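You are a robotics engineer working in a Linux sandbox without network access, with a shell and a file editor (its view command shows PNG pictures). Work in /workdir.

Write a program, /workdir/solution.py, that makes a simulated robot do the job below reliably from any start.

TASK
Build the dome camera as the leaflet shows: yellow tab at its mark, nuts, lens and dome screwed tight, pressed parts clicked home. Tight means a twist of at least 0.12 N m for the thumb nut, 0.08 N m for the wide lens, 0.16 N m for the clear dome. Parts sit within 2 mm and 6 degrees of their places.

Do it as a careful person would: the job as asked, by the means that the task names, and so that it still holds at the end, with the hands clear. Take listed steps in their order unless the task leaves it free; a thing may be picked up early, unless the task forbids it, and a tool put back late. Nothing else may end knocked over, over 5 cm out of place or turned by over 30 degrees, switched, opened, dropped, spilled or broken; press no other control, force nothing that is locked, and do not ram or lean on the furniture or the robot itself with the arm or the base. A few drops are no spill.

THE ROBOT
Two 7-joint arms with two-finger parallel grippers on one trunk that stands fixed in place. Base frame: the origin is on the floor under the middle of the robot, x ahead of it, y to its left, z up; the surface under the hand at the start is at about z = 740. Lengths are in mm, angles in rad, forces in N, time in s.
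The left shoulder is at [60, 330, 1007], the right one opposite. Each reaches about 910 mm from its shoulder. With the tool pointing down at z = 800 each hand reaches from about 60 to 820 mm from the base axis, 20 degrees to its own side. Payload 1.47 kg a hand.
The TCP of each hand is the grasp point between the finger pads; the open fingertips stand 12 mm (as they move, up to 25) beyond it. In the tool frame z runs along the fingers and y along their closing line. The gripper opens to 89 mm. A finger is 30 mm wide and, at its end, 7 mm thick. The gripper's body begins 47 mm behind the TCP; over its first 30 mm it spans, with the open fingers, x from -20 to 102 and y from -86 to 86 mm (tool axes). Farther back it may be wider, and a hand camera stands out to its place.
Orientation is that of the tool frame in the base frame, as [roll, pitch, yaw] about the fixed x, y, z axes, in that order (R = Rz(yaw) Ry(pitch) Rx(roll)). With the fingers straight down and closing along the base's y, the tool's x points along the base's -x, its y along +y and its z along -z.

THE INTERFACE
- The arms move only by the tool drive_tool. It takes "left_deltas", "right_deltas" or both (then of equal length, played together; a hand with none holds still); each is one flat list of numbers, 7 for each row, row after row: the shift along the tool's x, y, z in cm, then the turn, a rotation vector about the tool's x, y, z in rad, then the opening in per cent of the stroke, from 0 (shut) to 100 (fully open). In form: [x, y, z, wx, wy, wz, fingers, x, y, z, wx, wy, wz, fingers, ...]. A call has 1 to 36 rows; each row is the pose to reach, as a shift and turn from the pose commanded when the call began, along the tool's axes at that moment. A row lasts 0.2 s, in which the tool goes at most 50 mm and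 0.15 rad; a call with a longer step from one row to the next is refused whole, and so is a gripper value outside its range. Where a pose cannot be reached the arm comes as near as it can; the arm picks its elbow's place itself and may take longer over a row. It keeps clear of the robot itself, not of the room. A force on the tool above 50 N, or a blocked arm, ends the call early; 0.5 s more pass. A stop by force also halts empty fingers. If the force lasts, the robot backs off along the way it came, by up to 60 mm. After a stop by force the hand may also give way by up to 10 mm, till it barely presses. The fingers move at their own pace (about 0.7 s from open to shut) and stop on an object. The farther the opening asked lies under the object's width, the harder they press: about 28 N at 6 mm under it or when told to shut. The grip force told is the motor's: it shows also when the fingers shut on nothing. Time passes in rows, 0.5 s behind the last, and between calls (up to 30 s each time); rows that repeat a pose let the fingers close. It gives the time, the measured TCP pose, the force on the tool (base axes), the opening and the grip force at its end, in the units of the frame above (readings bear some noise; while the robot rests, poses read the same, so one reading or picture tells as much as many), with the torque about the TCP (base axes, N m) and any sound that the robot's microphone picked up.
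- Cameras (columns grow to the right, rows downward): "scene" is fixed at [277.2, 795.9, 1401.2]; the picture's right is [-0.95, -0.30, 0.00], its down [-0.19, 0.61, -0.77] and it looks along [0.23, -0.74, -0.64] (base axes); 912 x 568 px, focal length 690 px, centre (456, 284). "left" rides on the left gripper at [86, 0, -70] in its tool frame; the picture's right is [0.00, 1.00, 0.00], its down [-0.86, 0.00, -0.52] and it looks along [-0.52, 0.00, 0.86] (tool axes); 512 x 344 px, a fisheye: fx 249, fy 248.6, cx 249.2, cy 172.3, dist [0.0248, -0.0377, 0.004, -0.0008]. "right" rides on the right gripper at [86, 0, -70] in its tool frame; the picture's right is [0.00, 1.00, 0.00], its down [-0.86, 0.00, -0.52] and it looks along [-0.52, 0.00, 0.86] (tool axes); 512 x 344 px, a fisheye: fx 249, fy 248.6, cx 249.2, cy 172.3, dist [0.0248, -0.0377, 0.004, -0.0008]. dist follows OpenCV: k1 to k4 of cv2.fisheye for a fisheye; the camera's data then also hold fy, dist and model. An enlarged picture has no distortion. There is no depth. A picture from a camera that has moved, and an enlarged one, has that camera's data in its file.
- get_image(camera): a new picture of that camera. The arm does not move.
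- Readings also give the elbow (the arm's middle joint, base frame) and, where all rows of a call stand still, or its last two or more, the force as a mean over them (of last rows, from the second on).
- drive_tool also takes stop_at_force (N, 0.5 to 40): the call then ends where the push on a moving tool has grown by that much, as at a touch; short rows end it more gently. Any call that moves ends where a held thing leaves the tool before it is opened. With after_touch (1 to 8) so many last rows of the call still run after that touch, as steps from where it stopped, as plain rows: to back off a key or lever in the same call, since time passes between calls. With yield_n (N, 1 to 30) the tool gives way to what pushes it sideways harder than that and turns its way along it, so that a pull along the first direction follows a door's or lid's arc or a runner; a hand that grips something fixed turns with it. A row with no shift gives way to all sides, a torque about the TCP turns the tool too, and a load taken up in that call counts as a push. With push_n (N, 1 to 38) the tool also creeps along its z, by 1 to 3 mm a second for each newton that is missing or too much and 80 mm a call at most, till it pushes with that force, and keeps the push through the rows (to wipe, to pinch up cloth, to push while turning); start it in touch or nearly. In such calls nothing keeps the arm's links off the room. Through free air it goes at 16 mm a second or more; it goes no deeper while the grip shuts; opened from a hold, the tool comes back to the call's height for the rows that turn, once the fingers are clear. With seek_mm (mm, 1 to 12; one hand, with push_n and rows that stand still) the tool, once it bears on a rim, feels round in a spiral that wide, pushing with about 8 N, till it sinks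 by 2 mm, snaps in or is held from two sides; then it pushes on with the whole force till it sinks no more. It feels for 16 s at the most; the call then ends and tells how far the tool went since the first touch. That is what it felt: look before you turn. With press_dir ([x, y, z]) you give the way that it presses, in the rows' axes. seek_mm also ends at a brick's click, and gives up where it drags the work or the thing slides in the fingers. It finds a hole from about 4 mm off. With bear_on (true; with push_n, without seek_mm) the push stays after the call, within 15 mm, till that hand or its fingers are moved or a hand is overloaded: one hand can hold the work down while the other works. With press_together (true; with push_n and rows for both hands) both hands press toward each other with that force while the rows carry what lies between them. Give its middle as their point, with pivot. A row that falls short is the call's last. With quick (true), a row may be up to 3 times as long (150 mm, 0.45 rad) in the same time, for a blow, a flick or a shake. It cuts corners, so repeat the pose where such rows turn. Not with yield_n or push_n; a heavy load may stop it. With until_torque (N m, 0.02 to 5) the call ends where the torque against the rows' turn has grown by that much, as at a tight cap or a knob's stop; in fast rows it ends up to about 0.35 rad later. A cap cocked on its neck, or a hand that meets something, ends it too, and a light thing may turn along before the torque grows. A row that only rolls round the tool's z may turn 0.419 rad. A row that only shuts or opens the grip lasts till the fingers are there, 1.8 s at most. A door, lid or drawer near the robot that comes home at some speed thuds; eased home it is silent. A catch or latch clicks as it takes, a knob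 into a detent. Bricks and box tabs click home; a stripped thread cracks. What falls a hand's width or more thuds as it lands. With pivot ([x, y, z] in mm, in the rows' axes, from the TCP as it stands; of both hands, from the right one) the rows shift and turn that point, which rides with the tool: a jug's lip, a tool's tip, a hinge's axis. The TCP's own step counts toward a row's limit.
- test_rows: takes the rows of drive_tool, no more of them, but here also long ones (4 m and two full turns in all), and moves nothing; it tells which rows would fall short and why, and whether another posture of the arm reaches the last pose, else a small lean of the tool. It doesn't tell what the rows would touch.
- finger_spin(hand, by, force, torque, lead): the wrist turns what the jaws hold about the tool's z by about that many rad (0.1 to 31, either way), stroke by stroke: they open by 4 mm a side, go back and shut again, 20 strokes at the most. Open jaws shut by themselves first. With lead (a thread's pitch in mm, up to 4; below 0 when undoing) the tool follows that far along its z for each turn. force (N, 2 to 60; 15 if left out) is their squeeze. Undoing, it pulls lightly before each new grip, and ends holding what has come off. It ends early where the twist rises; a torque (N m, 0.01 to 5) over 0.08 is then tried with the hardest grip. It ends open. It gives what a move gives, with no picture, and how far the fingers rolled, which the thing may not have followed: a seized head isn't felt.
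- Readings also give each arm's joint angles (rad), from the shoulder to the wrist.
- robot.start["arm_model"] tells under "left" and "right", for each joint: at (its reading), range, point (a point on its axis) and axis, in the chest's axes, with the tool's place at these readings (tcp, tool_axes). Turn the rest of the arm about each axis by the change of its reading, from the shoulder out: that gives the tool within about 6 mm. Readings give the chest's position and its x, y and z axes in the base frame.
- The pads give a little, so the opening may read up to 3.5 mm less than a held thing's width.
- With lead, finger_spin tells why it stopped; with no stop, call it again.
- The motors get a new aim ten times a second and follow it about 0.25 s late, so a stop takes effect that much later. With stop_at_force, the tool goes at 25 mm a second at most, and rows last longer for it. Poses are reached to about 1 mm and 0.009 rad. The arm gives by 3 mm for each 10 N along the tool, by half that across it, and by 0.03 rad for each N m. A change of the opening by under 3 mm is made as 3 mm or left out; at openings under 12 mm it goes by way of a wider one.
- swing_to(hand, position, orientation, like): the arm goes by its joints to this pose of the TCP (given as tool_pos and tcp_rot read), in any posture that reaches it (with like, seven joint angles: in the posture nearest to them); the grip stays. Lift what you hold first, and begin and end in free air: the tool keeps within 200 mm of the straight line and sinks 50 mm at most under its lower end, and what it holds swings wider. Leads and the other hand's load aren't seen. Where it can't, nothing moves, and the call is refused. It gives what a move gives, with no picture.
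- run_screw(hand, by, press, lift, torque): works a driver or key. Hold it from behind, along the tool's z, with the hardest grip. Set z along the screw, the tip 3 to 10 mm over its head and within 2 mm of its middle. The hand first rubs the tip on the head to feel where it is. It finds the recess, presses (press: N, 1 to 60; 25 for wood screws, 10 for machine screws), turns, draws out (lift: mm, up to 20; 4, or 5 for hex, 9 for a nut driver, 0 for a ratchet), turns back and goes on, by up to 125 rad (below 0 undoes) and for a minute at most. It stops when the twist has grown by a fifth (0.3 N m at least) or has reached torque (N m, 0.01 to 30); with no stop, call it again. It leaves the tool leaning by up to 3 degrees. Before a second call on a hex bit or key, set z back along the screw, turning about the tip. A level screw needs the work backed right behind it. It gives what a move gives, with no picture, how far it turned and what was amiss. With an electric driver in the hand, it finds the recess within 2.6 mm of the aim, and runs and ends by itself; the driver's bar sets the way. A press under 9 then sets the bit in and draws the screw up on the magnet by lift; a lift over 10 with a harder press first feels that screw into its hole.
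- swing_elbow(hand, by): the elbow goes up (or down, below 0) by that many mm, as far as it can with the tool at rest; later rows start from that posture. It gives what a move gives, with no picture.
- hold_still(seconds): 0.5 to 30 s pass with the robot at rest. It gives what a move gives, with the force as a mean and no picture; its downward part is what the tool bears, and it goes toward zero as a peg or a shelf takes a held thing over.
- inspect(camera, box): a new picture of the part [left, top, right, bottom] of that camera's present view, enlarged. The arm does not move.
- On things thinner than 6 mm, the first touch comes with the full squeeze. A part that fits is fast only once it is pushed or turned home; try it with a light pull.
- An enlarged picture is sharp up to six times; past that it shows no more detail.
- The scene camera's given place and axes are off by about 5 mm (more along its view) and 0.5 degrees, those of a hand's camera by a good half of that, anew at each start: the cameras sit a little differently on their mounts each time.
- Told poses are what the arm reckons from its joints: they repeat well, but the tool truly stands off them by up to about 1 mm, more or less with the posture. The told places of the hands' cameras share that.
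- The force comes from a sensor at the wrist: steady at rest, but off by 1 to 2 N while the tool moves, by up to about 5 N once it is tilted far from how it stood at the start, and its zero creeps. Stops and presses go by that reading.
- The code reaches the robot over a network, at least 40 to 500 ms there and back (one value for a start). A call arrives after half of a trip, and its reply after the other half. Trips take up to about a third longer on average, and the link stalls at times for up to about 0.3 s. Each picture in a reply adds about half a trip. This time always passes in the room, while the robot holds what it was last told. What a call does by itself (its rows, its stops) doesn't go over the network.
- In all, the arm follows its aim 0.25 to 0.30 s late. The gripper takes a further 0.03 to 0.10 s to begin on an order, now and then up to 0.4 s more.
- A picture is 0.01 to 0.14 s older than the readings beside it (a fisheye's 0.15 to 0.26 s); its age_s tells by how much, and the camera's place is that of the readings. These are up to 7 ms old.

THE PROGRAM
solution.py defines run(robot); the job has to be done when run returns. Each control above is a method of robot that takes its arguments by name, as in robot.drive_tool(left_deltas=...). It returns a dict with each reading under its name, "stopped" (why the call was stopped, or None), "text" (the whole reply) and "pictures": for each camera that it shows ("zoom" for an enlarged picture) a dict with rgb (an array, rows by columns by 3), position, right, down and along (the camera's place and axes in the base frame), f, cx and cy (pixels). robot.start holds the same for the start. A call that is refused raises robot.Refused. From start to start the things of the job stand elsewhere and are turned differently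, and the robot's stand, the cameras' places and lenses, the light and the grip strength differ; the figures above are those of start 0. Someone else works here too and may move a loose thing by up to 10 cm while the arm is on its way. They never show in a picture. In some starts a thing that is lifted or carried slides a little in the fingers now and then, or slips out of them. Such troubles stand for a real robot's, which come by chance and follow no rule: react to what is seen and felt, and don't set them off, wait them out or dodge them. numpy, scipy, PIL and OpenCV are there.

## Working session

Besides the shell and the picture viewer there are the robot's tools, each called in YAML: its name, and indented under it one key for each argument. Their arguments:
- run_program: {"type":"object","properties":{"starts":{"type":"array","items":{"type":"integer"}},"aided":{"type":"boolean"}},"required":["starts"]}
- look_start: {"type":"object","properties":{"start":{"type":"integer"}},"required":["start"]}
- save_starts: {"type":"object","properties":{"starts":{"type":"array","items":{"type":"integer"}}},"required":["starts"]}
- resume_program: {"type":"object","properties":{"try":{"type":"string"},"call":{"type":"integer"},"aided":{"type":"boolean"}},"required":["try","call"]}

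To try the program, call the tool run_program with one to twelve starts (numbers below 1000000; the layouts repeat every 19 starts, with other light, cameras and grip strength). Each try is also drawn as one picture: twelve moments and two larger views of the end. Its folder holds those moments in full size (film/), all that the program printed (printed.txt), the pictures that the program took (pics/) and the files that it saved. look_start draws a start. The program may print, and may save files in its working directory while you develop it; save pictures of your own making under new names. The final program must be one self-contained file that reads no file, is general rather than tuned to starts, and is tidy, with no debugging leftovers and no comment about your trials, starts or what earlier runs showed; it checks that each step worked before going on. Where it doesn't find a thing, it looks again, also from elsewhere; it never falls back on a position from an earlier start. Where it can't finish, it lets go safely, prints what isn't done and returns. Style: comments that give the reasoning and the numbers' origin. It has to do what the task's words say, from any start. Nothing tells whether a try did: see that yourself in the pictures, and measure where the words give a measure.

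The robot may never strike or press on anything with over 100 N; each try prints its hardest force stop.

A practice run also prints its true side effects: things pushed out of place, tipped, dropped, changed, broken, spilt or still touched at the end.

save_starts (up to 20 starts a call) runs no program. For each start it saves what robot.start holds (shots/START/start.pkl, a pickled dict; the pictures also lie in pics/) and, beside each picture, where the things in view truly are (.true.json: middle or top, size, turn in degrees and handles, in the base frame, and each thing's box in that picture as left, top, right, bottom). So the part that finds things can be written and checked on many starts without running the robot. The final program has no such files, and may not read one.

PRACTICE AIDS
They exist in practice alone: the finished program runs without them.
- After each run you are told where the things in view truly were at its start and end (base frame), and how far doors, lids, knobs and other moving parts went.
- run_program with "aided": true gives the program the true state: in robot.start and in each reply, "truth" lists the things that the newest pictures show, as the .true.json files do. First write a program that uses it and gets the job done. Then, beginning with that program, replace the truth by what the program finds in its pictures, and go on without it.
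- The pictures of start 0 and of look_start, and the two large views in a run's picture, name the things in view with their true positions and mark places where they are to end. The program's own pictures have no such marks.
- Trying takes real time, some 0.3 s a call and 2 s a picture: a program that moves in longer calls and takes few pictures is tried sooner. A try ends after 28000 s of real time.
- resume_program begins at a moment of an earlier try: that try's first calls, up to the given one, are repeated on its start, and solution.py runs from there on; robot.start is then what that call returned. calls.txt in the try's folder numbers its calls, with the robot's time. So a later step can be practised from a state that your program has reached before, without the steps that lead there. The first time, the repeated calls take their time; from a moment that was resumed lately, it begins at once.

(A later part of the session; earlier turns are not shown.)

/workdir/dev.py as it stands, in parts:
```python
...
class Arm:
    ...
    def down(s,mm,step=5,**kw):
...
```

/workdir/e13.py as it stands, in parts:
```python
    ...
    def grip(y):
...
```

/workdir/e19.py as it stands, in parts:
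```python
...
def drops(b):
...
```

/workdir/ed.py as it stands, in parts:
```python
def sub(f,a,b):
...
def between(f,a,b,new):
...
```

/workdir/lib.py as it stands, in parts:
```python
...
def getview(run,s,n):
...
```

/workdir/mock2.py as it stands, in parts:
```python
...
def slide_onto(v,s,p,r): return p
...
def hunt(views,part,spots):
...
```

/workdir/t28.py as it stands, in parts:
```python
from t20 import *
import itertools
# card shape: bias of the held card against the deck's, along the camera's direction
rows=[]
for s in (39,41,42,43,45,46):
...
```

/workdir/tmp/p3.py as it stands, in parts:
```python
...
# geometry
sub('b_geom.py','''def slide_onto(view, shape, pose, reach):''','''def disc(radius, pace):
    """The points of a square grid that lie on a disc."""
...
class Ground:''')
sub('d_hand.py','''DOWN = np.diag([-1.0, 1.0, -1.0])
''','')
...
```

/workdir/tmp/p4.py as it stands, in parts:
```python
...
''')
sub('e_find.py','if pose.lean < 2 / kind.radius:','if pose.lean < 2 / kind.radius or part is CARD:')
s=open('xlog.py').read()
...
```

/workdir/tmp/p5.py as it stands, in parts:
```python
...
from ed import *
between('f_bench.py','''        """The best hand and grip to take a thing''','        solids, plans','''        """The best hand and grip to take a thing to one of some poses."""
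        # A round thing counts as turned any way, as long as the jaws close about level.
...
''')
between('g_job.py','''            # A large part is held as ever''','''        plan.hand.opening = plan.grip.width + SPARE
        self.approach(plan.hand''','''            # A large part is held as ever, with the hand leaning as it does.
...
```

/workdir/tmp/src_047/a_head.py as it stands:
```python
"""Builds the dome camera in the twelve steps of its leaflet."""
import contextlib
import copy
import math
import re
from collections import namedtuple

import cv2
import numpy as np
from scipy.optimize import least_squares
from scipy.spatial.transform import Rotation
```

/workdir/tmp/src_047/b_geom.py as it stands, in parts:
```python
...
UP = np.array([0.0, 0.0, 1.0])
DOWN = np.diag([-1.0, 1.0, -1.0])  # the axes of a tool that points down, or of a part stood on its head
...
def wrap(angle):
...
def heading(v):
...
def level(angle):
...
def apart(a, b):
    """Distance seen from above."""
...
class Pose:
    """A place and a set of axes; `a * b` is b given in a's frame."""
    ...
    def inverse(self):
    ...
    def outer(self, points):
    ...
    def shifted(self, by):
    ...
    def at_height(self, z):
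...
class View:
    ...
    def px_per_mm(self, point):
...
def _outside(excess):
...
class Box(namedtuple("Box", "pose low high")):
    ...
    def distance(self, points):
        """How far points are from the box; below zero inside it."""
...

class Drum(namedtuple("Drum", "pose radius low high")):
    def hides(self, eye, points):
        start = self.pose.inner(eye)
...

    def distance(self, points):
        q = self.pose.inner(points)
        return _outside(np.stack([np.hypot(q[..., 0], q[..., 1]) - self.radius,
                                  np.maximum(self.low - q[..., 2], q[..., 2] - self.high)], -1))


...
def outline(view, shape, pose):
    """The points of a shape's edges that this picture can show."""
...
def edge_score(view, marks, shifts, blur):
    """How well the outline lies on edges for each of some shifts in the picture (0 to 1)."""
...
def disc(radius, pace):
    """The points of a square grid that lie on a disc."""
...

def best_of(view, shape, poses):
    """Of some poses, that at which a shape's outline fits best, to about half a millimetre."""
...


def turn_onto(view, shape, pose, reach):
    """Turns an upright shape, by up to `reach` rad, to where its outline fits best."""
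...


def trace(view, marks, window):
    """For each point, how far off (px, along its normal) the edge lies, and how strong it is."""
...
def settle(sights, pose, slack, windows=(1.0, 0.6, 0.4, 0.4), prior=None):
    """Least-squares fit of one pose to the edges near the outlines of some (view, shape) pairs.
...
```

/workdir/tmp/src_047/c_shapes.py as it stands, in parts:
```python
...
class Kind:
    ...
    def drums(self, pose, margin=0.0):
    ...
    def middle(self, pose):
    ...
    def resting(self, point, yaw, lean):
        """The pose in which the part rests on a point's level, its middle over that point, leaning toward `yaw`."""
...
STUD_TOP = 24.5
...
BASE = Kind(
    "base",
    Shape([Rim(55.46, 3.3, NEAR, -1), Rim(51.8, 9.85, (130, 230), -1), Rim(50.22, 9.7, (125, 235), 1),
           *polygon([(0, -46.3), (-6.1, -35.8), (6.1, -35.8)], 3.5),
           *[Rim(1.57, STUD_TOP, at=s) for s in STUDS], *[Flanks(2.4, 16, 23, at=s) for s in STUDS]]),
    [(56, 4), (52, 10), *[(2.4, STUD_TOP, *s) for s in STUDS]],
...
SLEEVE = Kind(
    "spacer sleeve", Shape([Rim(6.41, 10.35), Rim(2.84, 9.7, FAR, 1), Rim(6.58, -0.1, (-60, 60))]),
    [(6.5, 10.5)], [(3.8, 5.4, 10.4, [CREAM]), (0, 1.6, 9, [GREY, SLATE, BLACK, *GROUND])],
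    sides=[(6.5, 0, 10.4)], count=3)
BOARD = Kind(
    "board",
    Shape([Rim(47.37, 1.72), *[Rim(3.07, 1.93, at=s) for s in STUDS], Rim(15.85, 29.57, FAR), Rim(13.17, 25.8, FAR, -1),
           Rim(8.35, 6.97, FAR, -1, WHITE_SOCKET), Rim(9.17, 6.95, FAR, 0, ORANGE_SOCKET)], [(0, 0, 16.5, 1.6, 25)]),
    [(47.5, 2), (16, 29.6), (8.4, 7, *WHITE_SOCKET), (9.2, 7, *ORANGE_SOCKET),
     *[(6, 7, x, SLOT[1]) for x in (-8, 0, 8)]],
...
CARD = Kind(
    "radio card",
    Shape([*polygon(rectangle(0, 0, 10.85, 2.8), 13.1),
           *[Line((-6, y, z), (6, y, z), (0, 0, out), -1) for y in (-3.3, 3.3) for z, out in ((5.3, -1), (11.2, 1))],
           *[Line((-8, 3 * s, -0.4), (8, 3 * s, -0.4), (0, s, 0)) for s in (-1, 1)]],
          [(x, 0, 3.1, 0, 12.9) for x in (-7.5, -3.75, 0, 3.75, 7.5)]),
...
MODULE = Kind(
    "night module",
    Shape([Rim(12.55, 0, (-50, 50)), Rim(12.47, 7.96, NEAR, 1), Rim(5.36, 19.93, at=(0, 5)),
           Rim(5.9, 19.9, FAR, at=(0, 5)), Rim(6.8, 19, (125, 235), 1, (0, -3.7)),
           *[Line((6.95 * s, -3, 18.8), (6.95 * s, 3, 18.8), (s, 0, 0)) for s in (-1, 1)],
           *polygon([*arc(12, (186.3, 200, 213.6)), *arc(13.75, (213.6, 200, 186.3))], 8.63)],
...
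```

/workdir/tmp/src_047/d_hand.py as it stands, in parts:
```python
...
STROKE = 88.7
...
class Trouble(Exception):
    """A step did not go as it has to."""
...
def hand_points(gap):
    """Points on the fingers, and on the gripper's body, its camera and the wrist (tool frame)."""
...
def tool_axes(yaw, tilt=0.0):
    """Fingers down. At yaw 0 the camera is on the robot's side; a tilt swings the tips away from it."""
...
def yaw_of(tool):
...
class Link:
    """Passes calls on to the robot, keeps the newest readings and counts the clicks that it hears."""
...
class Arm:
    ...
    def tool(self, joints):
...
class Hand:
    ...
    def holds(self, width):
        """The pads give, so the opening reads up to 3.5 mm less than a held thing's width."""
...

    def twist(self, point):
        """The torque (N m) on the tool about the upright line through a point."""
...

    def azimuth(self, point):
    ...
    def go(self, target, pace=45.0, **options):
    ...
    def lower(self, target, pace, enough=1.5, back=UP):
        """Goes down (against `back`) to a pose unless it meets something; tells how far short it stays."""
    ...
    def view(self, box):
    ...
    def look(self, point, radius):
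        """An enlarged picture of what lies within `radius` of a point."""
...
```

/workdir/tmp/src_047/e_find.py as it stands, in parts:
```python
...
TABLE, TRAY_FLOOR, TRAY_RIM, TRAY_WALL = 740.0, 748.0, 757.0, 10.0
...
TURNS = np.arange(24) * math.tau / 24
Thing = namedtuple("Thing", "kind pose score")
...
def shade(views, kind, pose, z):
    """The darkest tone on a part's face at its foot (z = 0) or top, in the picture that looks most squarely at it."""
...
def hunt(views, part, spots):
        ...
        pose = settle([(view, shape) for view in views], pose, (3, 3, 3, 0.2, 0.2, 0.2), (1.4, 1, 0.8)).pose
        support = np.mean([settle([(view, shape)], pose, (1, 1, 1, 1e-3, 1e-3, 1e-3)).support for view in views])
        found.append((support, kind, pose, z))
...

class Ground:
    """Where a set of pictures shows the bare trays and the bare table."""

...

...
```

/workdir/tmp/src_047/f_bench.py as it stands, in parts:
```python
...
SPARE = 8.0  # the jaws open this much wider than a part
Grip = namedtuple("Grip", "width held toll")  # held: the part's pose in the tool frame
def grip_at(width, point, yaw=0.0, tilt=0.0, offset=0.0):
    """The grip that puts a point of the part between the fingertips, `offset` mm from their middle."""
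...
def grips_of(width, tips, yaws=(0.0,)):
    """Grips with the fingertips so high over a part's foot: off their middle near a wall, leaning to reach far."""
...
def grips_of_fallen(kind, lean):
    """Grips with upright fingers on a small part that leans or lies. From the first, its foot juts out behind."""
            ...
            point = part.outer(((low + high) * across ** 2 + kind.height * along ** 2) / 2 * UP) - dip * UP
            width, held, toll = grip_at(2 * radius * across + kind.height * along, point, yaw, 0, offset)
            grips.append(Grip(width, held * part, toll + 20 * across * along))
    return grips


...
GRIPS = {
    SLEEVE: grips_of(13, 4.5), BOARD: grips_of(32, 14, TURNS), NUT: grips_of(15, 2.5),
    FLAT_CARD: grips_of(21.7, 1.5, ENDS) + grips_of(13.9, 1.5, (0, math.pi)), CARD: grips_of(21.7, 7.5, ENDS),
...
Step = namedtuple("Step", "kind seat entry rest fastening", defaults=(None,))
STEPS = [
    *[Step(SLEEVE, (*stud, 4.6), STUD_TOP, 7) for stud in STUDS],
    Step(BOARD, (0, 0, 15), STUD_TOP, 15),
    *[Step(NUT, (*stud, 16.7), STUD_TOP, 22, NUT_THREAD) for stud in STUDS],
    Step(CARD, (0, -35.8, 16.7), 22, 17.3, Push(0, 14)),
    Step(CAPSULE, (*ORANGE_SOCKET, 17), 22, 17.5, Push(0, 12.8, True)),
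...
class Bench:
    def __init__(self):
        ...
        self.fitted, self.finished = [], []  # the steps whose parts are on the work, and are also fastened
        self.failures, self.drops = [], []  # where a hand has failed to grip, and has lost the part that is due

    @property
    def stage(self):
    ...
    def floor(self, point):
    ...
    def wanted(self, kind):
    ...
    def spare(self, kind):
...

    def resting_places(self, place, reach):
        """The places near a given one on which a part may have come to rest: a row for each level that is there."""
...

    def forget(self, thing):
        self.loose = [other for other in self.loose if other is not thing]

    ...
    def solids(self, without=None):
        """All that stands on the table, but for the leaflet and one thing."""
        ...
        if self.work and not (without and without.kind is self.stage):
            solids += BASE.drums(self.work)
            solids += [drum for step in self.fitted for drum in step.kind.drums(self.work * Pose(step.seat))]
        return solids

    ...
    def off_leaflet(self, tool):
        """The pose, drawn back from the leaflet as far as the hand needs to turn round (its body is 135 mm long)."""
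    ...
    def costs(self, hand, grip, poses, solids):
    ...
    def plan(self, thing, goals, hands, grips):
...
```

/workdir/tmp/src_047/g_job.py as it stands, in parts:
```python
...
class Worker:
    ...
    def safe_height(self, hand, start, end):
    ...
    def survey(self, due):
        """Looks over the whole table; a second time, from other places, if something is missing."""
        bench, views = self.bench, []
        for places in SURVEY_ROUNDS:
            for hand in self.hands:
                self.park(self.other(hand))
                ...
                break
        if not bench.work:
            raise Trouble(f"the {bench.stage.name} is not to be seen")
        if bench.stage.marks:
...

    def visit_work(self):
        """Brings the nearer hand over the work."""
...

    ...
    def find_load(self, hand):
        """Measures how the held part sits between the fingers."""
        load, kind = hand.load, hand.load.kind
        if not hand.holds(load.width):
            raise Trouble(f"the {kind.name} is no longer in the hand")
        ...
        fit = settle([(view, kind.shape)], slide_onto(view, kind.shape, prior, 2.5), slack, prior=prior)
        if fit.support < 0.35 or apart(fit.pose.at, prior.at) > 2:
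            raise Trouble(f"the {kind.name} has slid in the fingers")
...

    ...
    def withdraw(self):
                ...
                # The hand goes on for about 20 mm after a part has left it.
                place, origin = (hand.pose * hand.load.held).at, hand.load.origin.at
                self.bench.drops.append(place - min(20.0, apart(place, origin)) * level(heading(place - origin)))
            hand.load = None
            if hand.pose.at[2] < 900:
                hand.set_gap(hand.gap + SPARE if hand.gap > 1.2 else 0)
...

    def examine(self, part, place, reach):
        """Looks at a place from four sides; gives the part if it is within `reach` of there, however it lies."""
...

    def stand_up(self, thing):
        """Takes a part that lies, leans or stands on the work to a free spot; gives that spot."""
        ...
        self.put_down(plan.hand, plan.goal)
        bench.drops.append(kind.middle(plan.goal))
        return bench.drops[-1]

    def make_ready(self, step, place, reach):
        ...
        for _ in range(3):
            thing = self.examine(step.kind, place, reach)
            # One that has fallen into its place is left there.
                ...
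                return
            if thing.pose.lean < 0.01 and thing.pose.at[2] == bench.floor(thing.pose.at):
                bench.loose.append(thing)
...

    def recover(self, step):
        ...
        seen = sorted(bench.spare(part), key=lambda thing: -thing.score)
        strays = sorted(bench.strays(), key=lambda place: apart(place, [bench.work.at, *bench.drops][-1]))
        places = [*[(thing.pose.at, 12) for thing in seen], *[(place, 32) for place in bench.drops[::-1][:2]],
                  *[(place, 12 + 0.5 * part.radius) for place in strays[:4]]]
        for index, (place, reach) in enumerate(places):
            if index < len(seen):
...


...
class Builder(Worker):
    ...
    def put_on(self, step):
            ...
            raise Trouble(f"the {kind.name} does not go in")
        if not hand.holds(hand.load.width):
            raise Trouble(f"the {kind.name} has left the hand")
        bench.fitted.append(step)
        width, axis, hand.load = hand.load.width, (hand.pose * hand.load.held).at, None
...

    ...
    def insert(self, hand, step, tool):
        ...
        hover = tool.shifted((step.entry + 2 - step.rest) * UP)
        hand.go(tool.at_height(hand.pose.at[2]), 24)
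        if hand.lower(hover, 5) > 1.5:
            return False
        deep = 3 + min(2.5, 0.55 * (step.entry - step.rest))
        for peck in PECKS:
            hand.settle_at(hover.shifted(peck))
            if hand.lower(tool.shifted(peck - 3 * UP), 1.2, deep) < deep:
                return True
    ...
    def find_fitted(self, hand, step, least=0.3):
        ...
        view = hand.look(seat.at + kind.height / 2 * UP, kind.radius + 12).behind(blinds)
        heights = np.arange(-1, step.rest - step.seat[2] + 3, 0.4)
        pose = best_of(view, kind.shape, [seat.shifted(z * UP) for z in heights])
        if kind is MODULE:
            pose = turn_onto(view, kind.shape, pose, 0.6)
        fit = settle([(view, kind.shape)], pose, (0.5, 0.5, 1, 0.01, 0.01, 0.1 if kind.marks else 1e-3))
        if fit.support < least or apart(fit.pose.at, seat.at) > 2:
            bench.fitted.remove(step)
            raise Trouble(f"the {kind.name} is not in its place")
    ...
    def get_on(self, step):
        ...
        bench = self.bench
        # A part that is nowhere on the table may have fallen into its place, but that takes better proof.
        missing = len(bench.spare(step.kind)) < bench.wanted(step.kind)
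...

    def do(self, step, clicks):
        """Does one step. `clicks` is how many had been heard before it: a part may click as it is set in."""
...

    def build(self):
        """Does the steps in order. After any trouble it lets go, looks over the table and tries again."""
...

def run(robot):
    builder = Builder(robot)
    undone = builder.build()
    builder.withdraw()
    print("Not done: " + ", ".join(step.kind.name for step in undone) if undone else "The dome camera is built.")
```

```bash
cd /workdir && grep -o "sleeve\[7[0-9]*\. *[0-9]*\.\][0-9.]*" runs/047_start90/trace.txt; grep -h "HUNT" runs/047_start90/trace.txt | cut -c1-200 | head -12
cat > e30.py <<'EOF'
from ed import *
# --- geometry
sub('b_geom.py','''class Drum(namedtuple("Drum", "pose radius low high")):
    def hides''','''class Drum(namedtuple("Drum", "pose radius low high bore", defaults=(-math.inf,))):
    def hides''')
sub('b_geom.py','''        return _outside(np.stack([np.hypot(q[..., 0], q[..., 1]) - self.radius,
                                  np.maximum(self.low''','''        out = np.hypot(q[..., 0], q[..., 1])
        return _outside(np.stack([np.maximum(self.bore - out, out - self.radius),
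                                  np.maximum(self.low''')
between('b_geom.py','def best_of(','def turn_onto(','''def matches(view, shape, poses):
    """How well a shape's outline lies on edges (0 to 1) at each of some poses, to about half a millimetre."""
    blur = max(1.0, round(0.6 * view.px_per_mm(poses[0].at)) / 2)
    return np.array([edge_score(view, outline(view, shape, pose), np.zeros((1, 2)), blur)[0] for pose in poses])


def best_of(view, shape, poses):
    return poses[matches(view, shape, poses).argmax()]


''')
# --- hunt
between('e_find.py','''        support = np.mean([settle([(view, shape)], pose, (1, 1, 1''','class Ground:','''        fits = [settle([(view, shape)], pose, (1, 1, 1, 1e-3, 1e-3, 1e-3)) for view in views]
        # Grain and print give faint edges anywhere, so their strength counts as well as their share of the outline.
        proofs = [(fit.support, matches(view, shape, [fit.pose])[0]) for view, fit in zip(views, fits)]
        found.append((np.mean(proofs, 0).min(), kind, pose, z))
    score, kind, pose, z = max(found, key=lambda fit: fit[0])
    # A plain cylinder fits either way round, but the top is the darker end.
    if len(kind.sides) == 1 and pose.lean > 1.2 and shade(views, kind, pose, kind.height) > shade(views, kind, pose, 0):
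        pose = pose * Pose(kind.sides[0][2] * UP, DOWN)
    upright = pose.lean < 2 / kind.radius or part is CARD
    yaw, lean = (pose.yaw, 0.0) if upright else (heading(pose.axes[:, 2]), pose.lean)
    rested = kind.resting(np.array([*kind.middle(pose)[:2], z]), yaw, lean)
    # The fitted height is good to 2 mm, so it counts only where the part is perched on something.
    rise = kind.middle(pose)[2] - kind.middle(rested)[2]
    return Thing(kind, rested.shifted(rise * UP) if abs(rise) > 2.5 else rested, score)


''')
# --- grips
between('f_bench.py','''            width, held, toll = grip_at(2 * radius''','''    return grips''','''            # Over a rim they reach only the top 3.5 mm of a flank that stands, or half of an end.
            for rise in (0, 5.5) if high * math.cos(lean) > 10 or along > 0.99 else (0,):
                width, held, toll = grip_at(2 * radius * across + kind.height * along, point + rise * UP, yaw, 0, offset)
                grips.append(Grip(width, held * part, toll + 20 * across * along + rise ** 2))
''')
sub('f_bench.py','SLEEVE: grips_of(13, 4.5)','SLEEVE: grips_of(13, 2)')
sub('f_bench.py','Step(SLEEVE, (*stud, 4.6), STUD_TOP, 7)','Step(SLEEVE, (*stud, 4.6), STUD_TOP, 9.5)')
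sub('f_bench.py','''            solids += BASE.drums(self.work)
''','''            # The base is a bowl. Its rim counts as 8 mm thick, or it would pass between the points on a finger.
            foot, rim, *studs = BASE.drums(self.work)
            solids += [foot, rim._replace(radius=58, bore=50), *studs]
''')
EOF
python3 e30.py && awk 'length>120{print FILENAME": "FNR}' src/*.py
```

```text
sleeve[731. 100.]0.31
 304  620.7    HUNT spacer sleeve  [295, 297, 302, 304] levels [740, 743] at [560.64  33.58 747.08] axis [ 0.71 -0.69  0.12] lean 83 sup 0.49 None cpu 10
 419  892.0    HUNT spacer sleeve  [409, 411, 417, 419] levels [740] at [740.69  96.05 748.22] axis [0.64 0.12 0.76] lean 41 sup 0.56 None cpu 4
 443  946.2    HUNT spacer sleeve  [434, 436, 441, 443] levels [740, 743] at [560.34  33.36 747.13] axis [ 0.71 -0.69  0.13] lean 82 sup 0.49 None cpu 14
 541 1175.5    HUNT thumb nut  [534, 536, 539, 541] levels [748] at [527.02 172.72 753.75] axis [0. 0. 1.] lean 0 sup 0.64 None cpu 5
 551 1204.0    HUNT thumb nut  [545, 547, 549, 551] levels [740] at [439.47  65.48 745.75] axis [0. 0. 1.] lean 0 sup 0.72 None cpu 5
 561 1231.2    HUNT thumb nut  [554, 556, 559, 561] levels [748] at [511.94 289.03 753.75] axis [0. 0. 1.] lean 0 sup 0.65 None cpu 4
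src/f_bench.py: 35
```

```bash
cd /workdir && cat > e31.py <<'EOF'
from ed import *
sub('f_bench.py','''                width, held, toll = grip_at(2 * radius * across + kind.height * along, point + rise * UP, yaw, 0, offset)
                grips.append(Grip(width, held * part, toll + 20 * across * along + rise ** 2))
''','''                grip = grip_at(2 * radius * across + kind.height * along, point + rise * UP, yaw, 0, offset)
                grips.append(Grip(grip.width, grip.held * part, grip.toll + 20 * across * along + rise ** 2))
''')
sub('a_head.py','from collections import namedtuple','from collections import defaultdict, namedtuple')
sub('f_bench.py','''        self.failures, self.drops = [], []  # where a hand has failed to grip, and has lost the part that is due
''','''        self.failures, self.drops = [], defaultdict(list)  # where a hand has failed to grip, and has lost each part
''')
between('f_bench.py','    def resting_places(','    def forget(','''    def resting_places(self, step, place, reach):
        """The places near a given one on which a step's part may have come to rest: a row for each level there."""
        spots = np.pad(disc(reach, 1.5) + place[:2], ((0, 0), (0, 1)))
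        others = [thing.pose.at for thing in self.loose if thing.score > 0.5]
        others += [self.work.outer(fitted.seat) for fitted in self.fitted if any(fitted.seat[:2])]
        spots = [spot for spot in spots if all(apart(spot, other) > 8 for other in others)]
        beside = [spot for spot in spots if apart(spot, self.work.at) > self.stage.radius - 5]
        upon = [spot for spot in spots if apart(spot, self.work.at) < self.stage.radius]
        # It may also have fallen into its seat, or have stuck askew on its way down.
        seated = [spot for spot in spots if apart(spot, self.work.outer(step.seat)) < 12]
        rows = [(beside, z) for z in {self.floor(spot) for spot in beside[::7]}]
        rows += [(upon, self.work.at[2] + self.stage.zones[0][2])]
        rows += [(seated, self.work.at[2] + step.seat[2] + z) for z in (0, 5, 10)]
        return [np.array(row) + z * UP for row, z in rows if row]

''')
G='g_job.py'
between(G,'''        bench, views = self.bench, []
        for places in SURVEY_ROUNDS:''','''            for hand in self.hands:''','''        bench, views, last = self.bench, [], self.bench.work
        for places in SURVEY_ROUNDS:
''')
between(G,'''        if not bench.work:
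            raise Trouble(f"the {bench.stage.name} is not to be seen")''','''    def visit_work(''','''        # A part that has fallen onto the work may hide it. Each step measures the work anew before it touches it.
        if bench.work and bench.stage.marks:
            with contextlib.suppress(Trouble):
                bench.work = self.find_part(self.visit_work(), Thing(bench.stage, bench.work, 1), bench.work)
        bench.work = bench.work or last
        if not bench.work:
            raise Trouble(f"the {bench.stage.name} is not to be seen")

''')
between(G,'''        load, kind = hand.load, hand.load.kind
        if not hand.holds(load.width):''','''        if fit.support < 0.35 or apart''','''        hand.check_load()
        load, kind = hand.load, hand.load.kind
        view = hand.look((hand.pose * load.held).at + kind.height / 2 * UP, kind.radius + 10)
        prior, sights, spin = view.tool * load.held, [(view, kind.shape)], 0.04 if kind is BOARD else 1e-3
        fit = settle(sights, slide_onto(view, kind.shape, prior, 2.5), (1, 1, 0.4, 0.02, 0.02, spin), prior=prior)
        # The picture tells a height poorly, so a slide down the pads counts only if it fits clearly better.
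        sunk = best_of(view, kind.shape, [prior.shifted(-z * UP) for z in np.arange(2, 10, 0.4)])
        sunk = settle(sights, sunk, (0.3, 0.3, 1, 0.02, 0.02, spin))
        fit = sunk if sunk.support > fit.support + 0.15 else fit
''')
sub('d_hand.py','''    def twist(self, point):''','''    def check_load(self):
        if not self.holds(self.load.width):
            raise Trouble(f"the {self.load.kind.name} is no longer in the hand")

    def twist(self, point):''')
sub(G,'''                place, origin = (hand.pose * hand.load.held).at, hand.load.origin.at
                self.bench.drops.append(place - min(20.0, apart(place, origin)) * level(heading(place - origin)))
''','''                place, origin = (hand.pose * hand.load.held).at, hand.load.origin.at
                place -= min(20.0, apart(place, origin)) * level(heading(place - origin))
                self.bench.drops[hand.load.kind.part].append(place)
''')
between(G,'    def examine(','    def stand_up(','''    def examine(self, step, place, reach):
        """Looks at a place from four sides; gives a step's part if it is within `reach` of there, however it lies."""
        bench, part, hand = self.bench, step.kind, min(self.hands, key=lambda h: apart(h.shoulder, place))
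        spots, out = bench.resting_places(step, place, reach), hand.azimuth(place)
        place = np.array([*place[:2], max([TRAY_FLOOR, *(row[0, 2] - 10 for row in spots)])])
        over = place - max(0.0, apart(hand.shoulder, place) - 680) * level(out) + 80 * UP
        hand.opening, views = STROKE, []
        for wrist in (-2.3, -0.8, 0.8, 2.3) if spots else ():
            with contextlib.suppress(Trouble):
                self.approach(hand, bench.off_leaflet(Pose(over, tool_axes(out + math.pi + wrist))))
                views.append(hand.look(place + part.height / 2 * UP, part.radius + reach + 10))
        thing = hunt(views, part, spots) if len(views) > 1 else None
        # A true part scores 0.44 or more; a rim or the leaflet's print, about 0.3.
        return thing if thing and thing.score > 0.42 else None

''')
sub(G,'''        bench.drops.append(kind.middle(plan.goal))
        return bench.drops[-1]
''','''        bench.drops[kind.part].append(kind.middle(plan.goal))
        return kind.middle(plan.goal)
''')
between(G,'''            thing = self.examine(step.kind, place, reach)''','''            if thing.pose.lean < 0.01 and''','''            thing, rest = self.examine(step, place, reach), bench.work.outer((*step.seat[:2], step.rest + 3))
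            # One that has fallen into its place is left there.
            if not thing or (thing.pose.lean < 0.2 and apart(thing.pose.at, rest) < 3 and thing.pose.at[2] < rest[2]):
                return
''')
between(G,'''        strays = sorted(bench.strays(), key''','''        for index, (place, reach)''','''        drops = bench.drops[part][::-1]
        strays = sorted(bench.strays(), key=lambda place: apart(place, [*drops, bench.work.at][0]))
        places = [*[(thing.pose.at, 12) for thing in seen], *[(place, 32) for place in drops[:2]],
                  *[(place, 12 + 0.5 * part.radius) for place in strays[:4]], (bench.work.at, bench.stage.radius)]
''')
sub(G,'''        if not hand.holds(hand.load.width):
            raise Trouble(f"the {kind.name} has left the hand")
''','''        hand.check_load()
''')
between(G,'''        hand.go(tool.at_height(hand.pose.at[2]), 24)
        if hand.lower(hover''','''        deep = 3''','''        hand.go(tool.at_height(self.safe_height(hand, hand.pose, tool)), 24)
        hand.check_load()
        if hand.lower(hover, 5) > 1.5:
            return False
''')
sub(G,'''        for peck in PECKS:
            hand.settle_at''','''        for peck in PECKS:
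            hand.check_load()
            hand.settle_at''')
between(G,'''        heights = np.arange(-1, step.rest''','''        if kind is MODULE:
            pose = turn_onto''','''        heights, aside = np.arange(-2, step.rest - step.seat[2] + 3, 0.4), view.camera.axes[:, 0] * (1, 1, 0)
        guesses = [seat.shifted(z * UP + y * aside) for z in heights for y in np.linspace(-2, 2, 9)]
        pose = best_of(view, kind.shape, guesses)
''')
sub(G,'''        if fit.support < least or apart(fit.pose.at, seat.at) > 2:
''','''        if min(fit.support, *matches(view, kind.shape, [fit.pose])) < least or apart(fit.pose.at, seat.at) > 2.5:
''')
between(G,'''        # A part that is nowhere on the table may have fallen''','''    def do(self''','''        if step not in bench.fitted and len(bench.spare(step.kind)) < bench.wanted(step.kind):
            # A part that is nowhere on the table may have fallen into its place, but that takes better proof.
            fitted, work = bench.fitted, bench.work
            bench.fitted = [*fitted, step]
            try:
                hand = self.visit_work()
                return hand, self.find_fitted(hand, step, 0.5)
            except Trouble:
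                bench.fitted, bench.work = fitted, work
        hand = self.visit_work() if step in bench.fitted else self.put_on(step)
        return hand, self.find_fitted(hand, step)

''')
between(G,'''    def build(self):''','''def run(robot):''','''    def see_through(self, step):
        """Does a step. After any trouble it lets go, looks over the table and tries again; tells if it got done."""
        bench, clicks, lost = self.bench, self.link.clicks, not self.bench.work
        for attempt in range(8):
            try:
                if lost:
                    self.survey(step.kind)
                if lost and attempt and step not in bench.fitted:
                    self.recover(step)
                self.do(step, clicks)
                return True
            except Trouble as trouble:
                print(f"{step.kind.name}: {trouble}")
                lost = not isinstance(trouble, ChangeOfPlan)
                self.withdraw()
            # A part that keeps failing may sit askew, so it is then looked for like a lost one.
            if attempt % 3 == 2 and step in bench.fitted:
                bench.fitted.remove(step)
        return False


''')
sub(G,'''    undone = builder.build()
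''','''    undone = list(itertools.dropwhile(builder.see_through, STEPS))
''')
sub('a_head.py','import math\n','import itertools\nimport math\n')
EOF
python3 e31.py && awk 'length>120{print FILENAME": "FNR}' src/*.py; ./mk.sh; cat mock.py; cat mock2.py
```

```text
import sys,os,pickle,glob
os.makedirs('tmp/mock',exist_ok=True)
src=''.join(open(f).read() for f in sorted(glob.glob('src/[a-y]*.py')))
maps=pickle.load(open('tmp/maps.pkl','rb'))
exec(compile(src,'src','exec'))
def slide_onto(v,s,p,r): return p
def turn_onto(v,s,p,r): return p
def best_of(v,s,p): return p[0] if len(p)==4 else p[2] if len(p) not in (1,11) else p[len(p)//2]
def settle(s,p,*a,**k): return Fit(p,1,50)
def mount_from_fingers(v): return Pose(MOUNT.at,MOUNT.axes),1
class Palette:
    def __init__(s,v): pass
    def turned(s,k,p): return p
    def merits(s,k,p): return np.zeros(len(p))
def learn(self,views,due):
    m=maps[START]; K=[*PARTS,FLAT_CARD,BASE]
    self.trays=[Box(Pose(*p),l,h) for p,l,h in m['trays']]; self.leaflet=[Box(Pose(*p),l,h) for p,l,h in m['leaf']]; self.table=m['table']
    if not self.work:
        T=[Thing(K[i],Pose(*p),1) for i,p in zip(m['things'],m['poses'])]
        self.loose=[t for t in T if t.kind is not BASE]; self.work=[t.pose for t in T if t.kind is BASE][0]
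    return []
Bench.learn=learn
Hand.straighten=lambda s:None
Hand.holds=lambda s,w: True
_low=Hand.lower
def low(self,t,pace,enough=1.5,back=UP):
    if enough>4: t=t.shifted(3*UP)
    _low(self,t,pace,enough,back); return 3.0 if enough>4 else 0.0
_pr=Hand.press
def pr(self,h,s):
    _pr(self,h,s); return True
Hand.press=pr
ST=pickle.load(open(sorted(glob.glob('shots/*/start.pkl'))[0],'rb'))
Hand.lower=low
TW=[0]
def tw(s,p): TW[0]+=0.05; return TW[0]
Hand.twist=tw
class Robot:
    class Refused(Exception): pass
    def __init__(s):
        s.P={'left':Pose((373,273,1084),DOWN),'right':Pose((446,-122,1048),DOWN)}; s.g={'left':88.7,'right':88.7}; s.t=0; s.n=0; s.pics=0; s.strokes=0
        s.start=s.reply(); s.start['arm_model']=ST['arm_model']; s.start['chest position']=ST['chest position']; s.start['pictures']={k:dict(f=249,fy=249,cx=249,cy=172,dist=[0,0,0,0]) for k in s.P}
    def w(s,k):
        o=1 if k=='left' else -1; p=s.P[k]
        return wrap((yaw_of(p)-heading(p.at-(60,330*o,0)))*o-3.14)
    def reply(s,stopped=None):
        r=dict(text='',stopped=stopped,clock=round(s.t,1))
        for k,p in s.P.items():
            r.update({k+'_tool_pos':list(p.at),k+'_tcp_rot':list(Rotation.from_matrix(p.axes).as_euler('xyz')),k+'_finger_gap':s.g[k],k+'_ft_force':[0,0,0],k+'_torque':[0,0,0],k+'_joint angles':[0]*6+[s.w(k)]})
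        return r
    def drive_tool(s,**k):
        side='left' if 'left_deltas' in k else 'right'; R=np.array(k[side+'_deltas']).reshape(-1,7); m=3 if k.get('quick') else 1
        assert len(R)<=36,len(R)
        P0=s.P[side]; last=P0; w=s.w(side)
        for r in R:
            P=P0*Pose(r[:3]*10,turn(r[3:6])); d=last.inverse()*P
            assert np.linalg.norm(d.at)<=50*m and np.linalg.norm(turn_of(d.axes))<=0.15*m,(d.at,turn_of(d.axes)); last=P
            s.P[side]=P
            if abs(s.w(side)-w)>3 or abs(s.w(side))>3.05: s.wr=getattr(s,'wr',0)+1; log('WRIST',w,s.w(side))
            sh=np.array([60,330*(1 if side=='left' else -1),1007.]); out=level(heading(P.at-sh)); al=P.axes[:,2]; W=P.at-247*al-76*unit(out-(out@al)*al)-sh
            if np.linalg.norm(W)>640 or W@out<110: s.far=getattr(s,'far',[])+['%d:%s%.0f/%.0f'%(_S['n'],side[0],np.linalg.norm(W),W@out)]; log('REACH',P.at,al,np.linalg.norm(W),W@out)
            w=s.w(side); s.t+=max(0.2,np.linalg.norm(d.at)/25 if 'stop_at_force' in k else 0)
        s.g[side]=R[-1,6]*STROKE/100; s.t+=0.8; s.n+=1
        if 'until_torque' in k:
            s.strokes+=1
            if s.strokes%15 in (0,14,13,12): return s.reply('torque')
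        return s.reply()
    def swing_to(s,**k): return s.reply()
    def inspect(s,camera,box):
        A=(s.P[camera]*MOUNT).axes; s.t+=0.6; s.pics+=1
        return dict(text='',pictures=dict(zoom=dict(rgb=np.zeros((9,9,3),np.uint8),f=500,cx=4,cy=4,right=A[:,0],down=A[:,1],along=A[:,2])))
os.chdir('tmp/mock')
exec(compile(open('/workdir/xlog.py').read(),'xlog','exec'))
for START in [int(a) for a in sys.argv[1:]] or maps:
    _T=open('trace%d.txt'%START,'w',buffering=1)
    r=Robot(); t=time.process_time(); run(r)
    L=open('trace%d.txt'%START).read().split('\n')
    import re as _re
    picks=[_re.search(r'Plan\(([\d.]+) (\w+) ([a-z ]+)',l).groups() for l in L if 'PICK' in l]
    print(START,'t %.0f calls %d pics %d cpu %.0f wr %d'%(r.t,r.n,r.pics,time.process_time()-t,getattr(r,'wr',0)),' '.join('%s%s:%.0f'%(h[0].upper(),n.split()[-1][:4],float(c)) for c,h,n in picks)); print('   reach',list({f.split(':')[0]:f for f in getattr(r,'far',[])}.values()))
import sys,os,pickle,glob
os.makedirs('tmp/mock',exist_ok=True)
src=''.join(open(f).read() for f in sorted(glob.glob('src/[a-y]*.py')))
maps=pickle.load(open('tmp/maps.pkl','rb'))
exec(compile(src,'src','exec'))
def slide_onto(v,s,p,r): return p
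def turn_onto(v,s,p,r): return p
def best_of(v,s,p): return p[0] if len(p)==4 else p[2] if len(p) not in (1,11) else p[len(p)//2]
def settle(s,p,*a,**k): return Fit(p,1,50)
def mount_from_fingers(v): return Pose(MOUNT.at,MOUNT.axes),1
class Palette:
    def __init__(s,v): pass
    def turned(s,k,p): return p
    def merits(s,k,p): return np.zeros(len(p))
def learn(self,views,due):
    m=maps[START]; K=[*PARTS,FLAT_CARD,BASE]
    self.trays=[Box(Pose(*p),l,h) for p,l,h in m['trays']]; self.leaflet=[Box(Pose(*p),l,h) for p,l,h in m['leaf']]; self.table=m['table']
    if not self.work:
        T=[Thing(K[i],Pose(*p),1) for i,p in zip(m['things'],m['poses'])]
        self.loose=[t for t in T if t.kind is not BASE]; self.work=[t.pose for t in T if t.kind is BASE][0]
    return []
Bench.learn=learn
Hand.straighten=lambda s:None
Hand.holds=lambda s,w: True
_low=Hand.lower
def low(self,t,pace,enough=1.5,back=UP):
    if enough>4: t=t.shifted(3*UP)
    _low(self,t,pace,enough,back); return 3.0 if enough>4 else 0.0
_pr=Hand.press
def pr(self,h,s):
    _pr(self,h,s); return True
Hand.press=pr
ST=pickle.load(open(sorted(glob.glob('shots/*/start.pkl'))[0],'rb'))
Hand.lower=low
TW=[0]
def tw(s,p): TW[0]+=0.05; return TW[0]
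Hand.twist=tw
class Robot:
    class Refused(Exception): pass
    def __init__(s):
        s.P={'left':Pose((373,273,1084),DOWN),'right':Pose((446,-122,1048),DOWN)}; s.g={'left':88.7,'right':88.7}; s.t=0; s.n=0; s.pics=0; s.strokes=0
        s.start=s.reply(); s.start['arm_model']=ST['arm_model']; s.start['chest position']=ST['chest position']; s.start['pictures']={k:dict(f=249,fy=249,cx=249,cy=172,dist=[0,0,0,0]) for k in s.P}
    def w(s,k):
        o=1 if k=='left' else -1; p=s.P[k]
        return wrap((yaw_of(p)-heading(p.at-(60,330*o,0)))*o-3.14)
    def reply(s,stopped=None):
        r=dict(text='',stopped=stopped,clock=round(s.t,1))
        for k,p in s.P.items():
            r.update({k+'_tool_pos':list(p.at),k+'_tcp_rot':list(Rotation.from_matrix(p.axes).as_euler('xyz')),k+'_finger_gap':s.g[k],k+'_ft_force':[0,0,0],k+'_torque':[0,0,0],k+'_joint angles':[0]*6+[s.w(k)]})
        return r
    def drive_tool(s,**k):
        side='left' if 'left_deltas' in k else 'right'; R=np.array(k[side+'_deltas']).reshape(-1,7); m=3 if k.get('quick') else 1
        assert len(R)<=36,len(R)
        P0=s.P[side]; last=P0; w=s.w(side)
        for r in R:
            P=P0*Pose(r[:3]*10,turn(r[3:6])); d=last.inverse()*P
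            assert np.linalg.norm(d.at)<=50*m and np.linalg.norm(turn_of(d.axes))<=0.15*m,(d.at,turn_of(d.axes)); last=P
            s.P[side]=P
            if abs(s.w(side)-w)>3 or abs(s.w(side))>3.05: s.wr=getattr(s,'wr',0)+1; log('WRIST',w,s.w(side))
            sh=np.array([60,330*(1 if side=='left' else -1),1007.]); out=level(heading(P.at-sh)); al=P.axes[:,2]; W=P.at-247*al-76*unit(out-(out@al)*al)-sh
            if np.linalg.norm(W)>640 or W@out<110: s.far=getattr(s,'far',[])+['%d:%s%.0f/%.0f'%(_S['n'],side[0],np.linalg.norm(W),W@out)]; log('REACH',P.at,al,np.linalg.norm(W),W@out)
            w=s.w(side); s.t+=max(0.2,np.linalg.norm(d.at)/25 if 'stop_at_force' in k else 0)
        s.g[side]=R[-1,6]*STROKE/100; s.t+=0.8; s.n+=1
        if 'until_torque' in k:
            s.strokes+=1
            if s.strokes%15 in (0,14,13,12): return s.reply('torque')
        return s.reply()
    def swing_to(s,**k): return s.reply()
    def inspect(s,camera,box):
        A=(s.P[camera]*MOUNT).axes; s.t+=0.6; s.pics+=1
        return dict(text='',pictures=dict(zoom=dict(rgb=np.zeros((9,9,3),np.uint8),f=500,cx=4,cy=4,right=A[:,0],down=A[:,1],along=A[:,2])))
os.chdir('tmp/mock')
exec(compile(open('/workdir/xlog.py').read(),'xlog','exec'))
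exec(compile(open('/workdir/e20.py').read().replace("int(os.getcwd().split('start')[1])",'START'),'e20','exec'))
Bench.strays=lambda s:[]
SEEN={}
def hunt(views,part,spots):
    SEEN[START,part]=SEEN.get((START,part),0)+1; p=spots[0].mean(0)
    if SEEN[START,part]==1 and part is not CARD: return Thing(part,part.resting(p,np.random.uniform(0,7),math.pi/2 if part.sides else 0.35),0.7)
    return Thing(part,Pose.upright(p),0.7)
for START in [int(a) for a in sys.argv[1:]] or maps:
    _T=open('trace%d.txt'%START,'w',buffering=1)
    r=Robot(); t=time.process_time(); run(r)
    L=open('trace%d.txt'%START).read().split('\n')
    import re as _re
    picks=[_re.search(r'Plan\(([\d.]+) (\w+) ([a-z ]+)',l).groups() for l in L if 'PICK' in l]
    print(START,'t %.0f calls %d pics %d cpu %.0f wr %d'%(r.t,r.n,r.pics,time.process_time()-t,getattr(r,'wr',0)),' '.join('%s%s:%.0f'%(h[0].upper(),n.split()[-1][:4],float(c)) for c,h,n in picks)); print('   reach',list({f.split(':')[0]:f for f in getattr(r,'far',[])}.values()))
```

```bash
cd /workdir && cat > e32.py <<'EOF'
from ed import *
G='g_job.py'
between(G,'''        spots, out = bench.resting_places(step''','''        thing = hunt(views''','''        spots, out = bench.resting_places(step, place, reach), hand.azimuth(place)
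        levels = [TRAY_FLOOR, *(row[0, 2] for row in spots)]
        place = np.array([*place[:2], (TRAY_FLOOR + max(levels)) / 2])
        over = place - max(0.0, apart(hand.shoulder, place) - 680) * level(out) + 80 * UP
        hand.opening, views = STROKE, []
        for wrist in (-2.3, -0.8, 0.8, 2.3) if spots else ():
            with contextlib.suppress(Trouble):
                self.approach(hand, bench.off_leaflet(Pose(over, tool_axes(out + math.pi + wrist))))
                views.append(hand.look(place + part.height / 2 * UP, part.radius + reach + 8 + 0.3 * np.ptp(levels)))
''')
EOF
python3 e32.py
for f in mock.py mock2.py; do sed -i 's/Hand.straighten=lambda s:None/Hand.straighten=lambda s,*a:None\ndef matches(v,s,p): return np.ones(len(p))/; s/^def best_of.*/def best_of(v,s,p): return p[0] if len(p) in (4,20) else p[5*9+4] if len(p)>40 else p[2] if len(p) not in (1,11) else p[len(p)\/\/2]/' $f; done
timeout 560 python3 mock.py 20 21 2>&1 | cut -c1-400
cat > t61.py <<'EOF'
from lib import *
import time
def test(run,s,ns,work,place,reach,step,fitted):
    b=Bench(); b.work=work; b.fitted=fitted
    views=[getview(run,s,n) for n in ns]; t0=time.process_time()
    spots=b.resting_places(step,np.array(place),reach)
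    t=hunt(views,step.kind,spots); print(run,s,[(round(r[0,2]),len(r)) for r in spots],'->',t.kind.middle(t.pose),t.pose.at,'lean %.2f score %.2f cpu %.0f'%(t.pose.lean,t.score,time.process_time()-t0))
    return b,t
w90=Pose.upright((599.3,2,740),math.radians(-88.7)); w91=Pose.upright((559,-50.5,740),0)
for d in (90,91): print([l[:150] for l in open(f'runs/047_start{d}/trace.txt') if 'INSERT' in l or 'DO ' in l][:8])
b,t=test('047',90,[295,297,302,304],w90,w90.at,56,STEPS[2],STEPS[:2])
test('047',90,[409,411,417,419],w90,(731,100,740),12,STEPS[2],STEPS[:2])
b,t=test('047',91,[207,212,214,219],w91,w91.at,56,STEPS[2],STEPS[:2])
EOF
python3 t61.py
```

```text
The dome camera is built.
20 t 1603 calls 747 pics 151 cpu 46 wr 0 Lslee:2 Lslee:6 Rslee:6 Lboar:0 Lboar:0 Lnut:1 Lboar:1 Lnut:13 Lboar:0 Lnut:1 Lcard:1 Lcard:0 Lcard:22 Rcaps:3 Rcaps:9 Lmicr:10 Lmodu:15 Rring:0 Rlens:0 Rseal:89 Rhous:0 Lline:1 Rdome:0
   reach []
The dome camera is built.
21 t 1576 calls 736 pics 150 cpu 41 wr 0 Lslee:2 Rslee:6 Lslee:7 Lboar:0 Lboar:0 Lnut:1 Lboar:1 Lnut:13 Lboar:0 Lnut:1 Lcard:0 Lcard:0 Rcard:22 Lcaps:8 Lmicr:18 Lmodu:1 Rring:0 Rlens:4 Rseal:89 Rhous:0 Rline:1 Rdome:0
   reach []
['  60  120.1  DO spacer sleeve@[ 0.  37.5  4.6] 0\n', '  84  174.1   INSERT left spacer sleeve@[ 0.  37.5  4.6] [637.59   1.14 777.01] y-59.2\n', '  93  189.7  DO spacer sleeve@[-29.55 -23.1    4.6 ] 0\n', ' 102  209.8   INSERT right spacer sleeve@[-29.55 -23.1    4.6 ] [575.81  30.52 777.06] y61.2\n', ' 110  223.9  DO spacer sleeve@[ 29.55 -23.1    4.6 ] 0\n', ' 119  244.8   INSERT left spacer sleeve@[ 29.55 -23.1    4.6 ] [576.79 -28.75 776.43] y-118.9\n', ' 304  620.7  DO spacer sleeve@[ 29.55 -23.1    4.6 ] 0\n', ' 443  946.2  DO spacer sleeve@[ 29.55 -23.1    4.6 ] 0\n']
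['  58  125.7  DO spacer sleeve@[ 0.  37.5  4.6] 0\n', '  83  185.2   INSERT right spacer sleeve@[ 0.  37.5  4.6] [559.51 -12.8  776.22] y165.0\n', '  95  206.4  DO spacer sleeve@[-29.55 -23.1    4.6 ] 0\n', ' 227  555.3  DO spacer sleeve@[-29.55 -23.1    4.6 ] 0\n', ' 245  597.6   INSERT left spacer sleeve@[-29.55 -23.1    4.6 ] [537.6  -71.42 776.63] y-164.7\n', ' 265  630.8  DO spacer sleeve@[ 29.55 -23.1    4.6 ] 0\n', ' 369  900.5  DO spacer sleeve@[ 29.55 -23.1    4.6 ] 0\n', ' 464 1143.3  DO spacer sleeve@[ 29.55 -23.1    4.6 ] 0\n']
047 90 [(740, 1012), (744, 4197), (745, 197), (750, 197), (755, 197)] -> [614.78  39.96 748.75] [614.78  39.96 743.5 ] lean 0.00 score 0.74 cpu 47
047 90 [(740, 249)] -> [744.61  98.84 746.65] [745.86  93.75 746.5 ] lean 1.54 score 0.35 cpu 3
047 91 [(740, 1012), (744, 4197), (745, 202), (750, 202), (755, 202)] -> [524.17 -47.39 748.75] [524.17 -47.39 743.5 ] lean 0.00 score 0.78 cpu 39
```

```bash
cd /workdir && cat > t62.py <<'EOF'
from lib import *
import time
st=pickle.load(open(sorted(glob.glob('shots/*/start.pkl'))[0],'rb'))
class R: start=st
link=Link(R); H=[Hand(link,s) for s in ('left','right')]
w=Pose.upright((559,-50.5,740),0)
def plan(r,a,yaw,lean,kind=SLEEVE):
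    b=Bench(); b.work=w; b.fitted=STEPS[:1]
    thing=Thing(kind,kind.resting(w.outer(r*level(a)+3.5*UP),yaw,lean),1); t0=time.process_time()
    grips=grips_of_fallen(kind,lean); c0=min(b.costs(h,grips[0],[thing.pose],b.solids())[0] for h in H)
    p=b.plan(thing,[kind.resting(np.array([480,100,740.]),y,lean) for y in TURNS],H,grips)
    tool=p.start*p.grip.held.inverse(); f,_=hand_points(p.grip.width+SPARE); pts=tool.outer(f)
    room=[round(float(s.distance(pts).min()),1) for s in b.solids()]
    print('r %.0f a %.1f yaw-a %.1f lean %.1f: c0 %.0f cost %.0f %s width %.1f tips %.1f held %s jaw-a %.2f room'%(r,a,yaw-a,lean,c0,p.cost,p.hand.side,p.grip.width,pts[:,2].min()-740,p.grip.held.at,wrap(yaw_of(tool)-a)),room,'cpu %.1f'%(time.process_time()-t0))
for r in (20,35,39,43.3): plan(r,3.0,0,0)
plan(43.3,4.2,0,0)
for d in (0,0.8,1.57): plan(43 if d else 44.5,2.9,2.9+d,math.pi/2); plan(20,2.9,2.9+d,math.pi/2)
EOF
python3 t62.py
```

```text
r 20 a 3.0 yaw-a -3.0 lean 0.0: c0 31 cost 25 right width 13.0 tips 5.0 held [ 0.    0.   26.84] jaw-a 0.93 room [1.0, 6.7, 20.6, 7.4, 27.6, 16.5] cpu 0.3
r 35 a 3.0 yaw-a -3.0 lean 0.0: c0 45 cost 47 right width 13.0 tips 5.0 held [-11.     0.    26.84] jaw-a 0.14 room [1.0, 4.9, 14.7, 1.7, 36.7, 10.6] cpu 0.3
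r 39 a 3.0 yaw-a -3.0 lean 0.0: c0 64 cost 61 right width 13.0 tips 10.5 held [ 0.    0.   32.34] jaw-a 1.45 room [6.5, 0.5, 25.5, 7.5, 46.4, 21.4] cpu 0.3
r 43 a 3.0 yaw-a -3.0 lean 0.0: c0 115 cost 61 right width 13.0 tips 10.5 held [ 0.    0.   32.34] jaw-a 1.19 room [6.5, 0.5, 30.9, 6.8, 50.5, 26.8] cpu 0.3
r 43 a 4.2 yaw-a -4.2 lean 0.0: c0 126 cost 61 left width 13.0 tips 10.5 held [ 0.    0.   32.34] jaw-a -2.11 room [6.5, 0.5, 52.4, 8.1, 24.8, 48.3] cpu 0.3
r 44 a 2.9 yaw-a 0.0 lean 1.6: c0 111 cost 62 right width 10.5 tips 10.4 held [-0.   -5.25 25.77] jaw-a -1.57 room [6.4, 0.4, 26.0, 12.5, 53.6, 21.9] cpu 0.6
r 20 a 2.9 yaw-a 0.0 lean 1.6: c0 69 cost 26 right width 10.5 tips 4.9 held [-0.   -5.25 20.27] jaw-a -1.57 room [0.9, 7.7, 18.6, 12.9, 29.4, 14.5] cpu 0.6
r 43 a 2.9 yaw-a 0.8 lean 1.6: c0 113 cost 62 right width 10.5 tips 10.4 held [-0.   -5.25 25.77] jaw-a -0.77 room [6.4, 0.4, 24.2, 17.0, 54.7, 20.8] cpu 0.6
r 20 a 2.9 yaw-a 0.8 lean 1.6: c0 119 cost 26 right width 13.0 tips 5.0 held [ 5.2  -0.   20.34] jaw-a 0.80 room [1.0, 6.7, 15.9, 5.6, 28.9, 11.8] cpu 0.6
r 43 a 2.9 yaw-a 1.6 lean 1.6: c0 142 cost 62 right width 10.5 tips 10.4 held [-0.   -5.25 25.77] jaw-a -0.00 room [6.4, 0.4, 25.0, 11.0, 59.3, 20.9] cpu 0.6
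r 20 a 2.9 yaw-a 1.6 lean 1.6: c0 29 cost 25 right width 13.0 tips 5.0 held [-5.2   0.   20.34] jaw-a -1.57 room [1.0, 6.9, 18.5, 13.5, 28.2, 14.4] cpu 0.6
```

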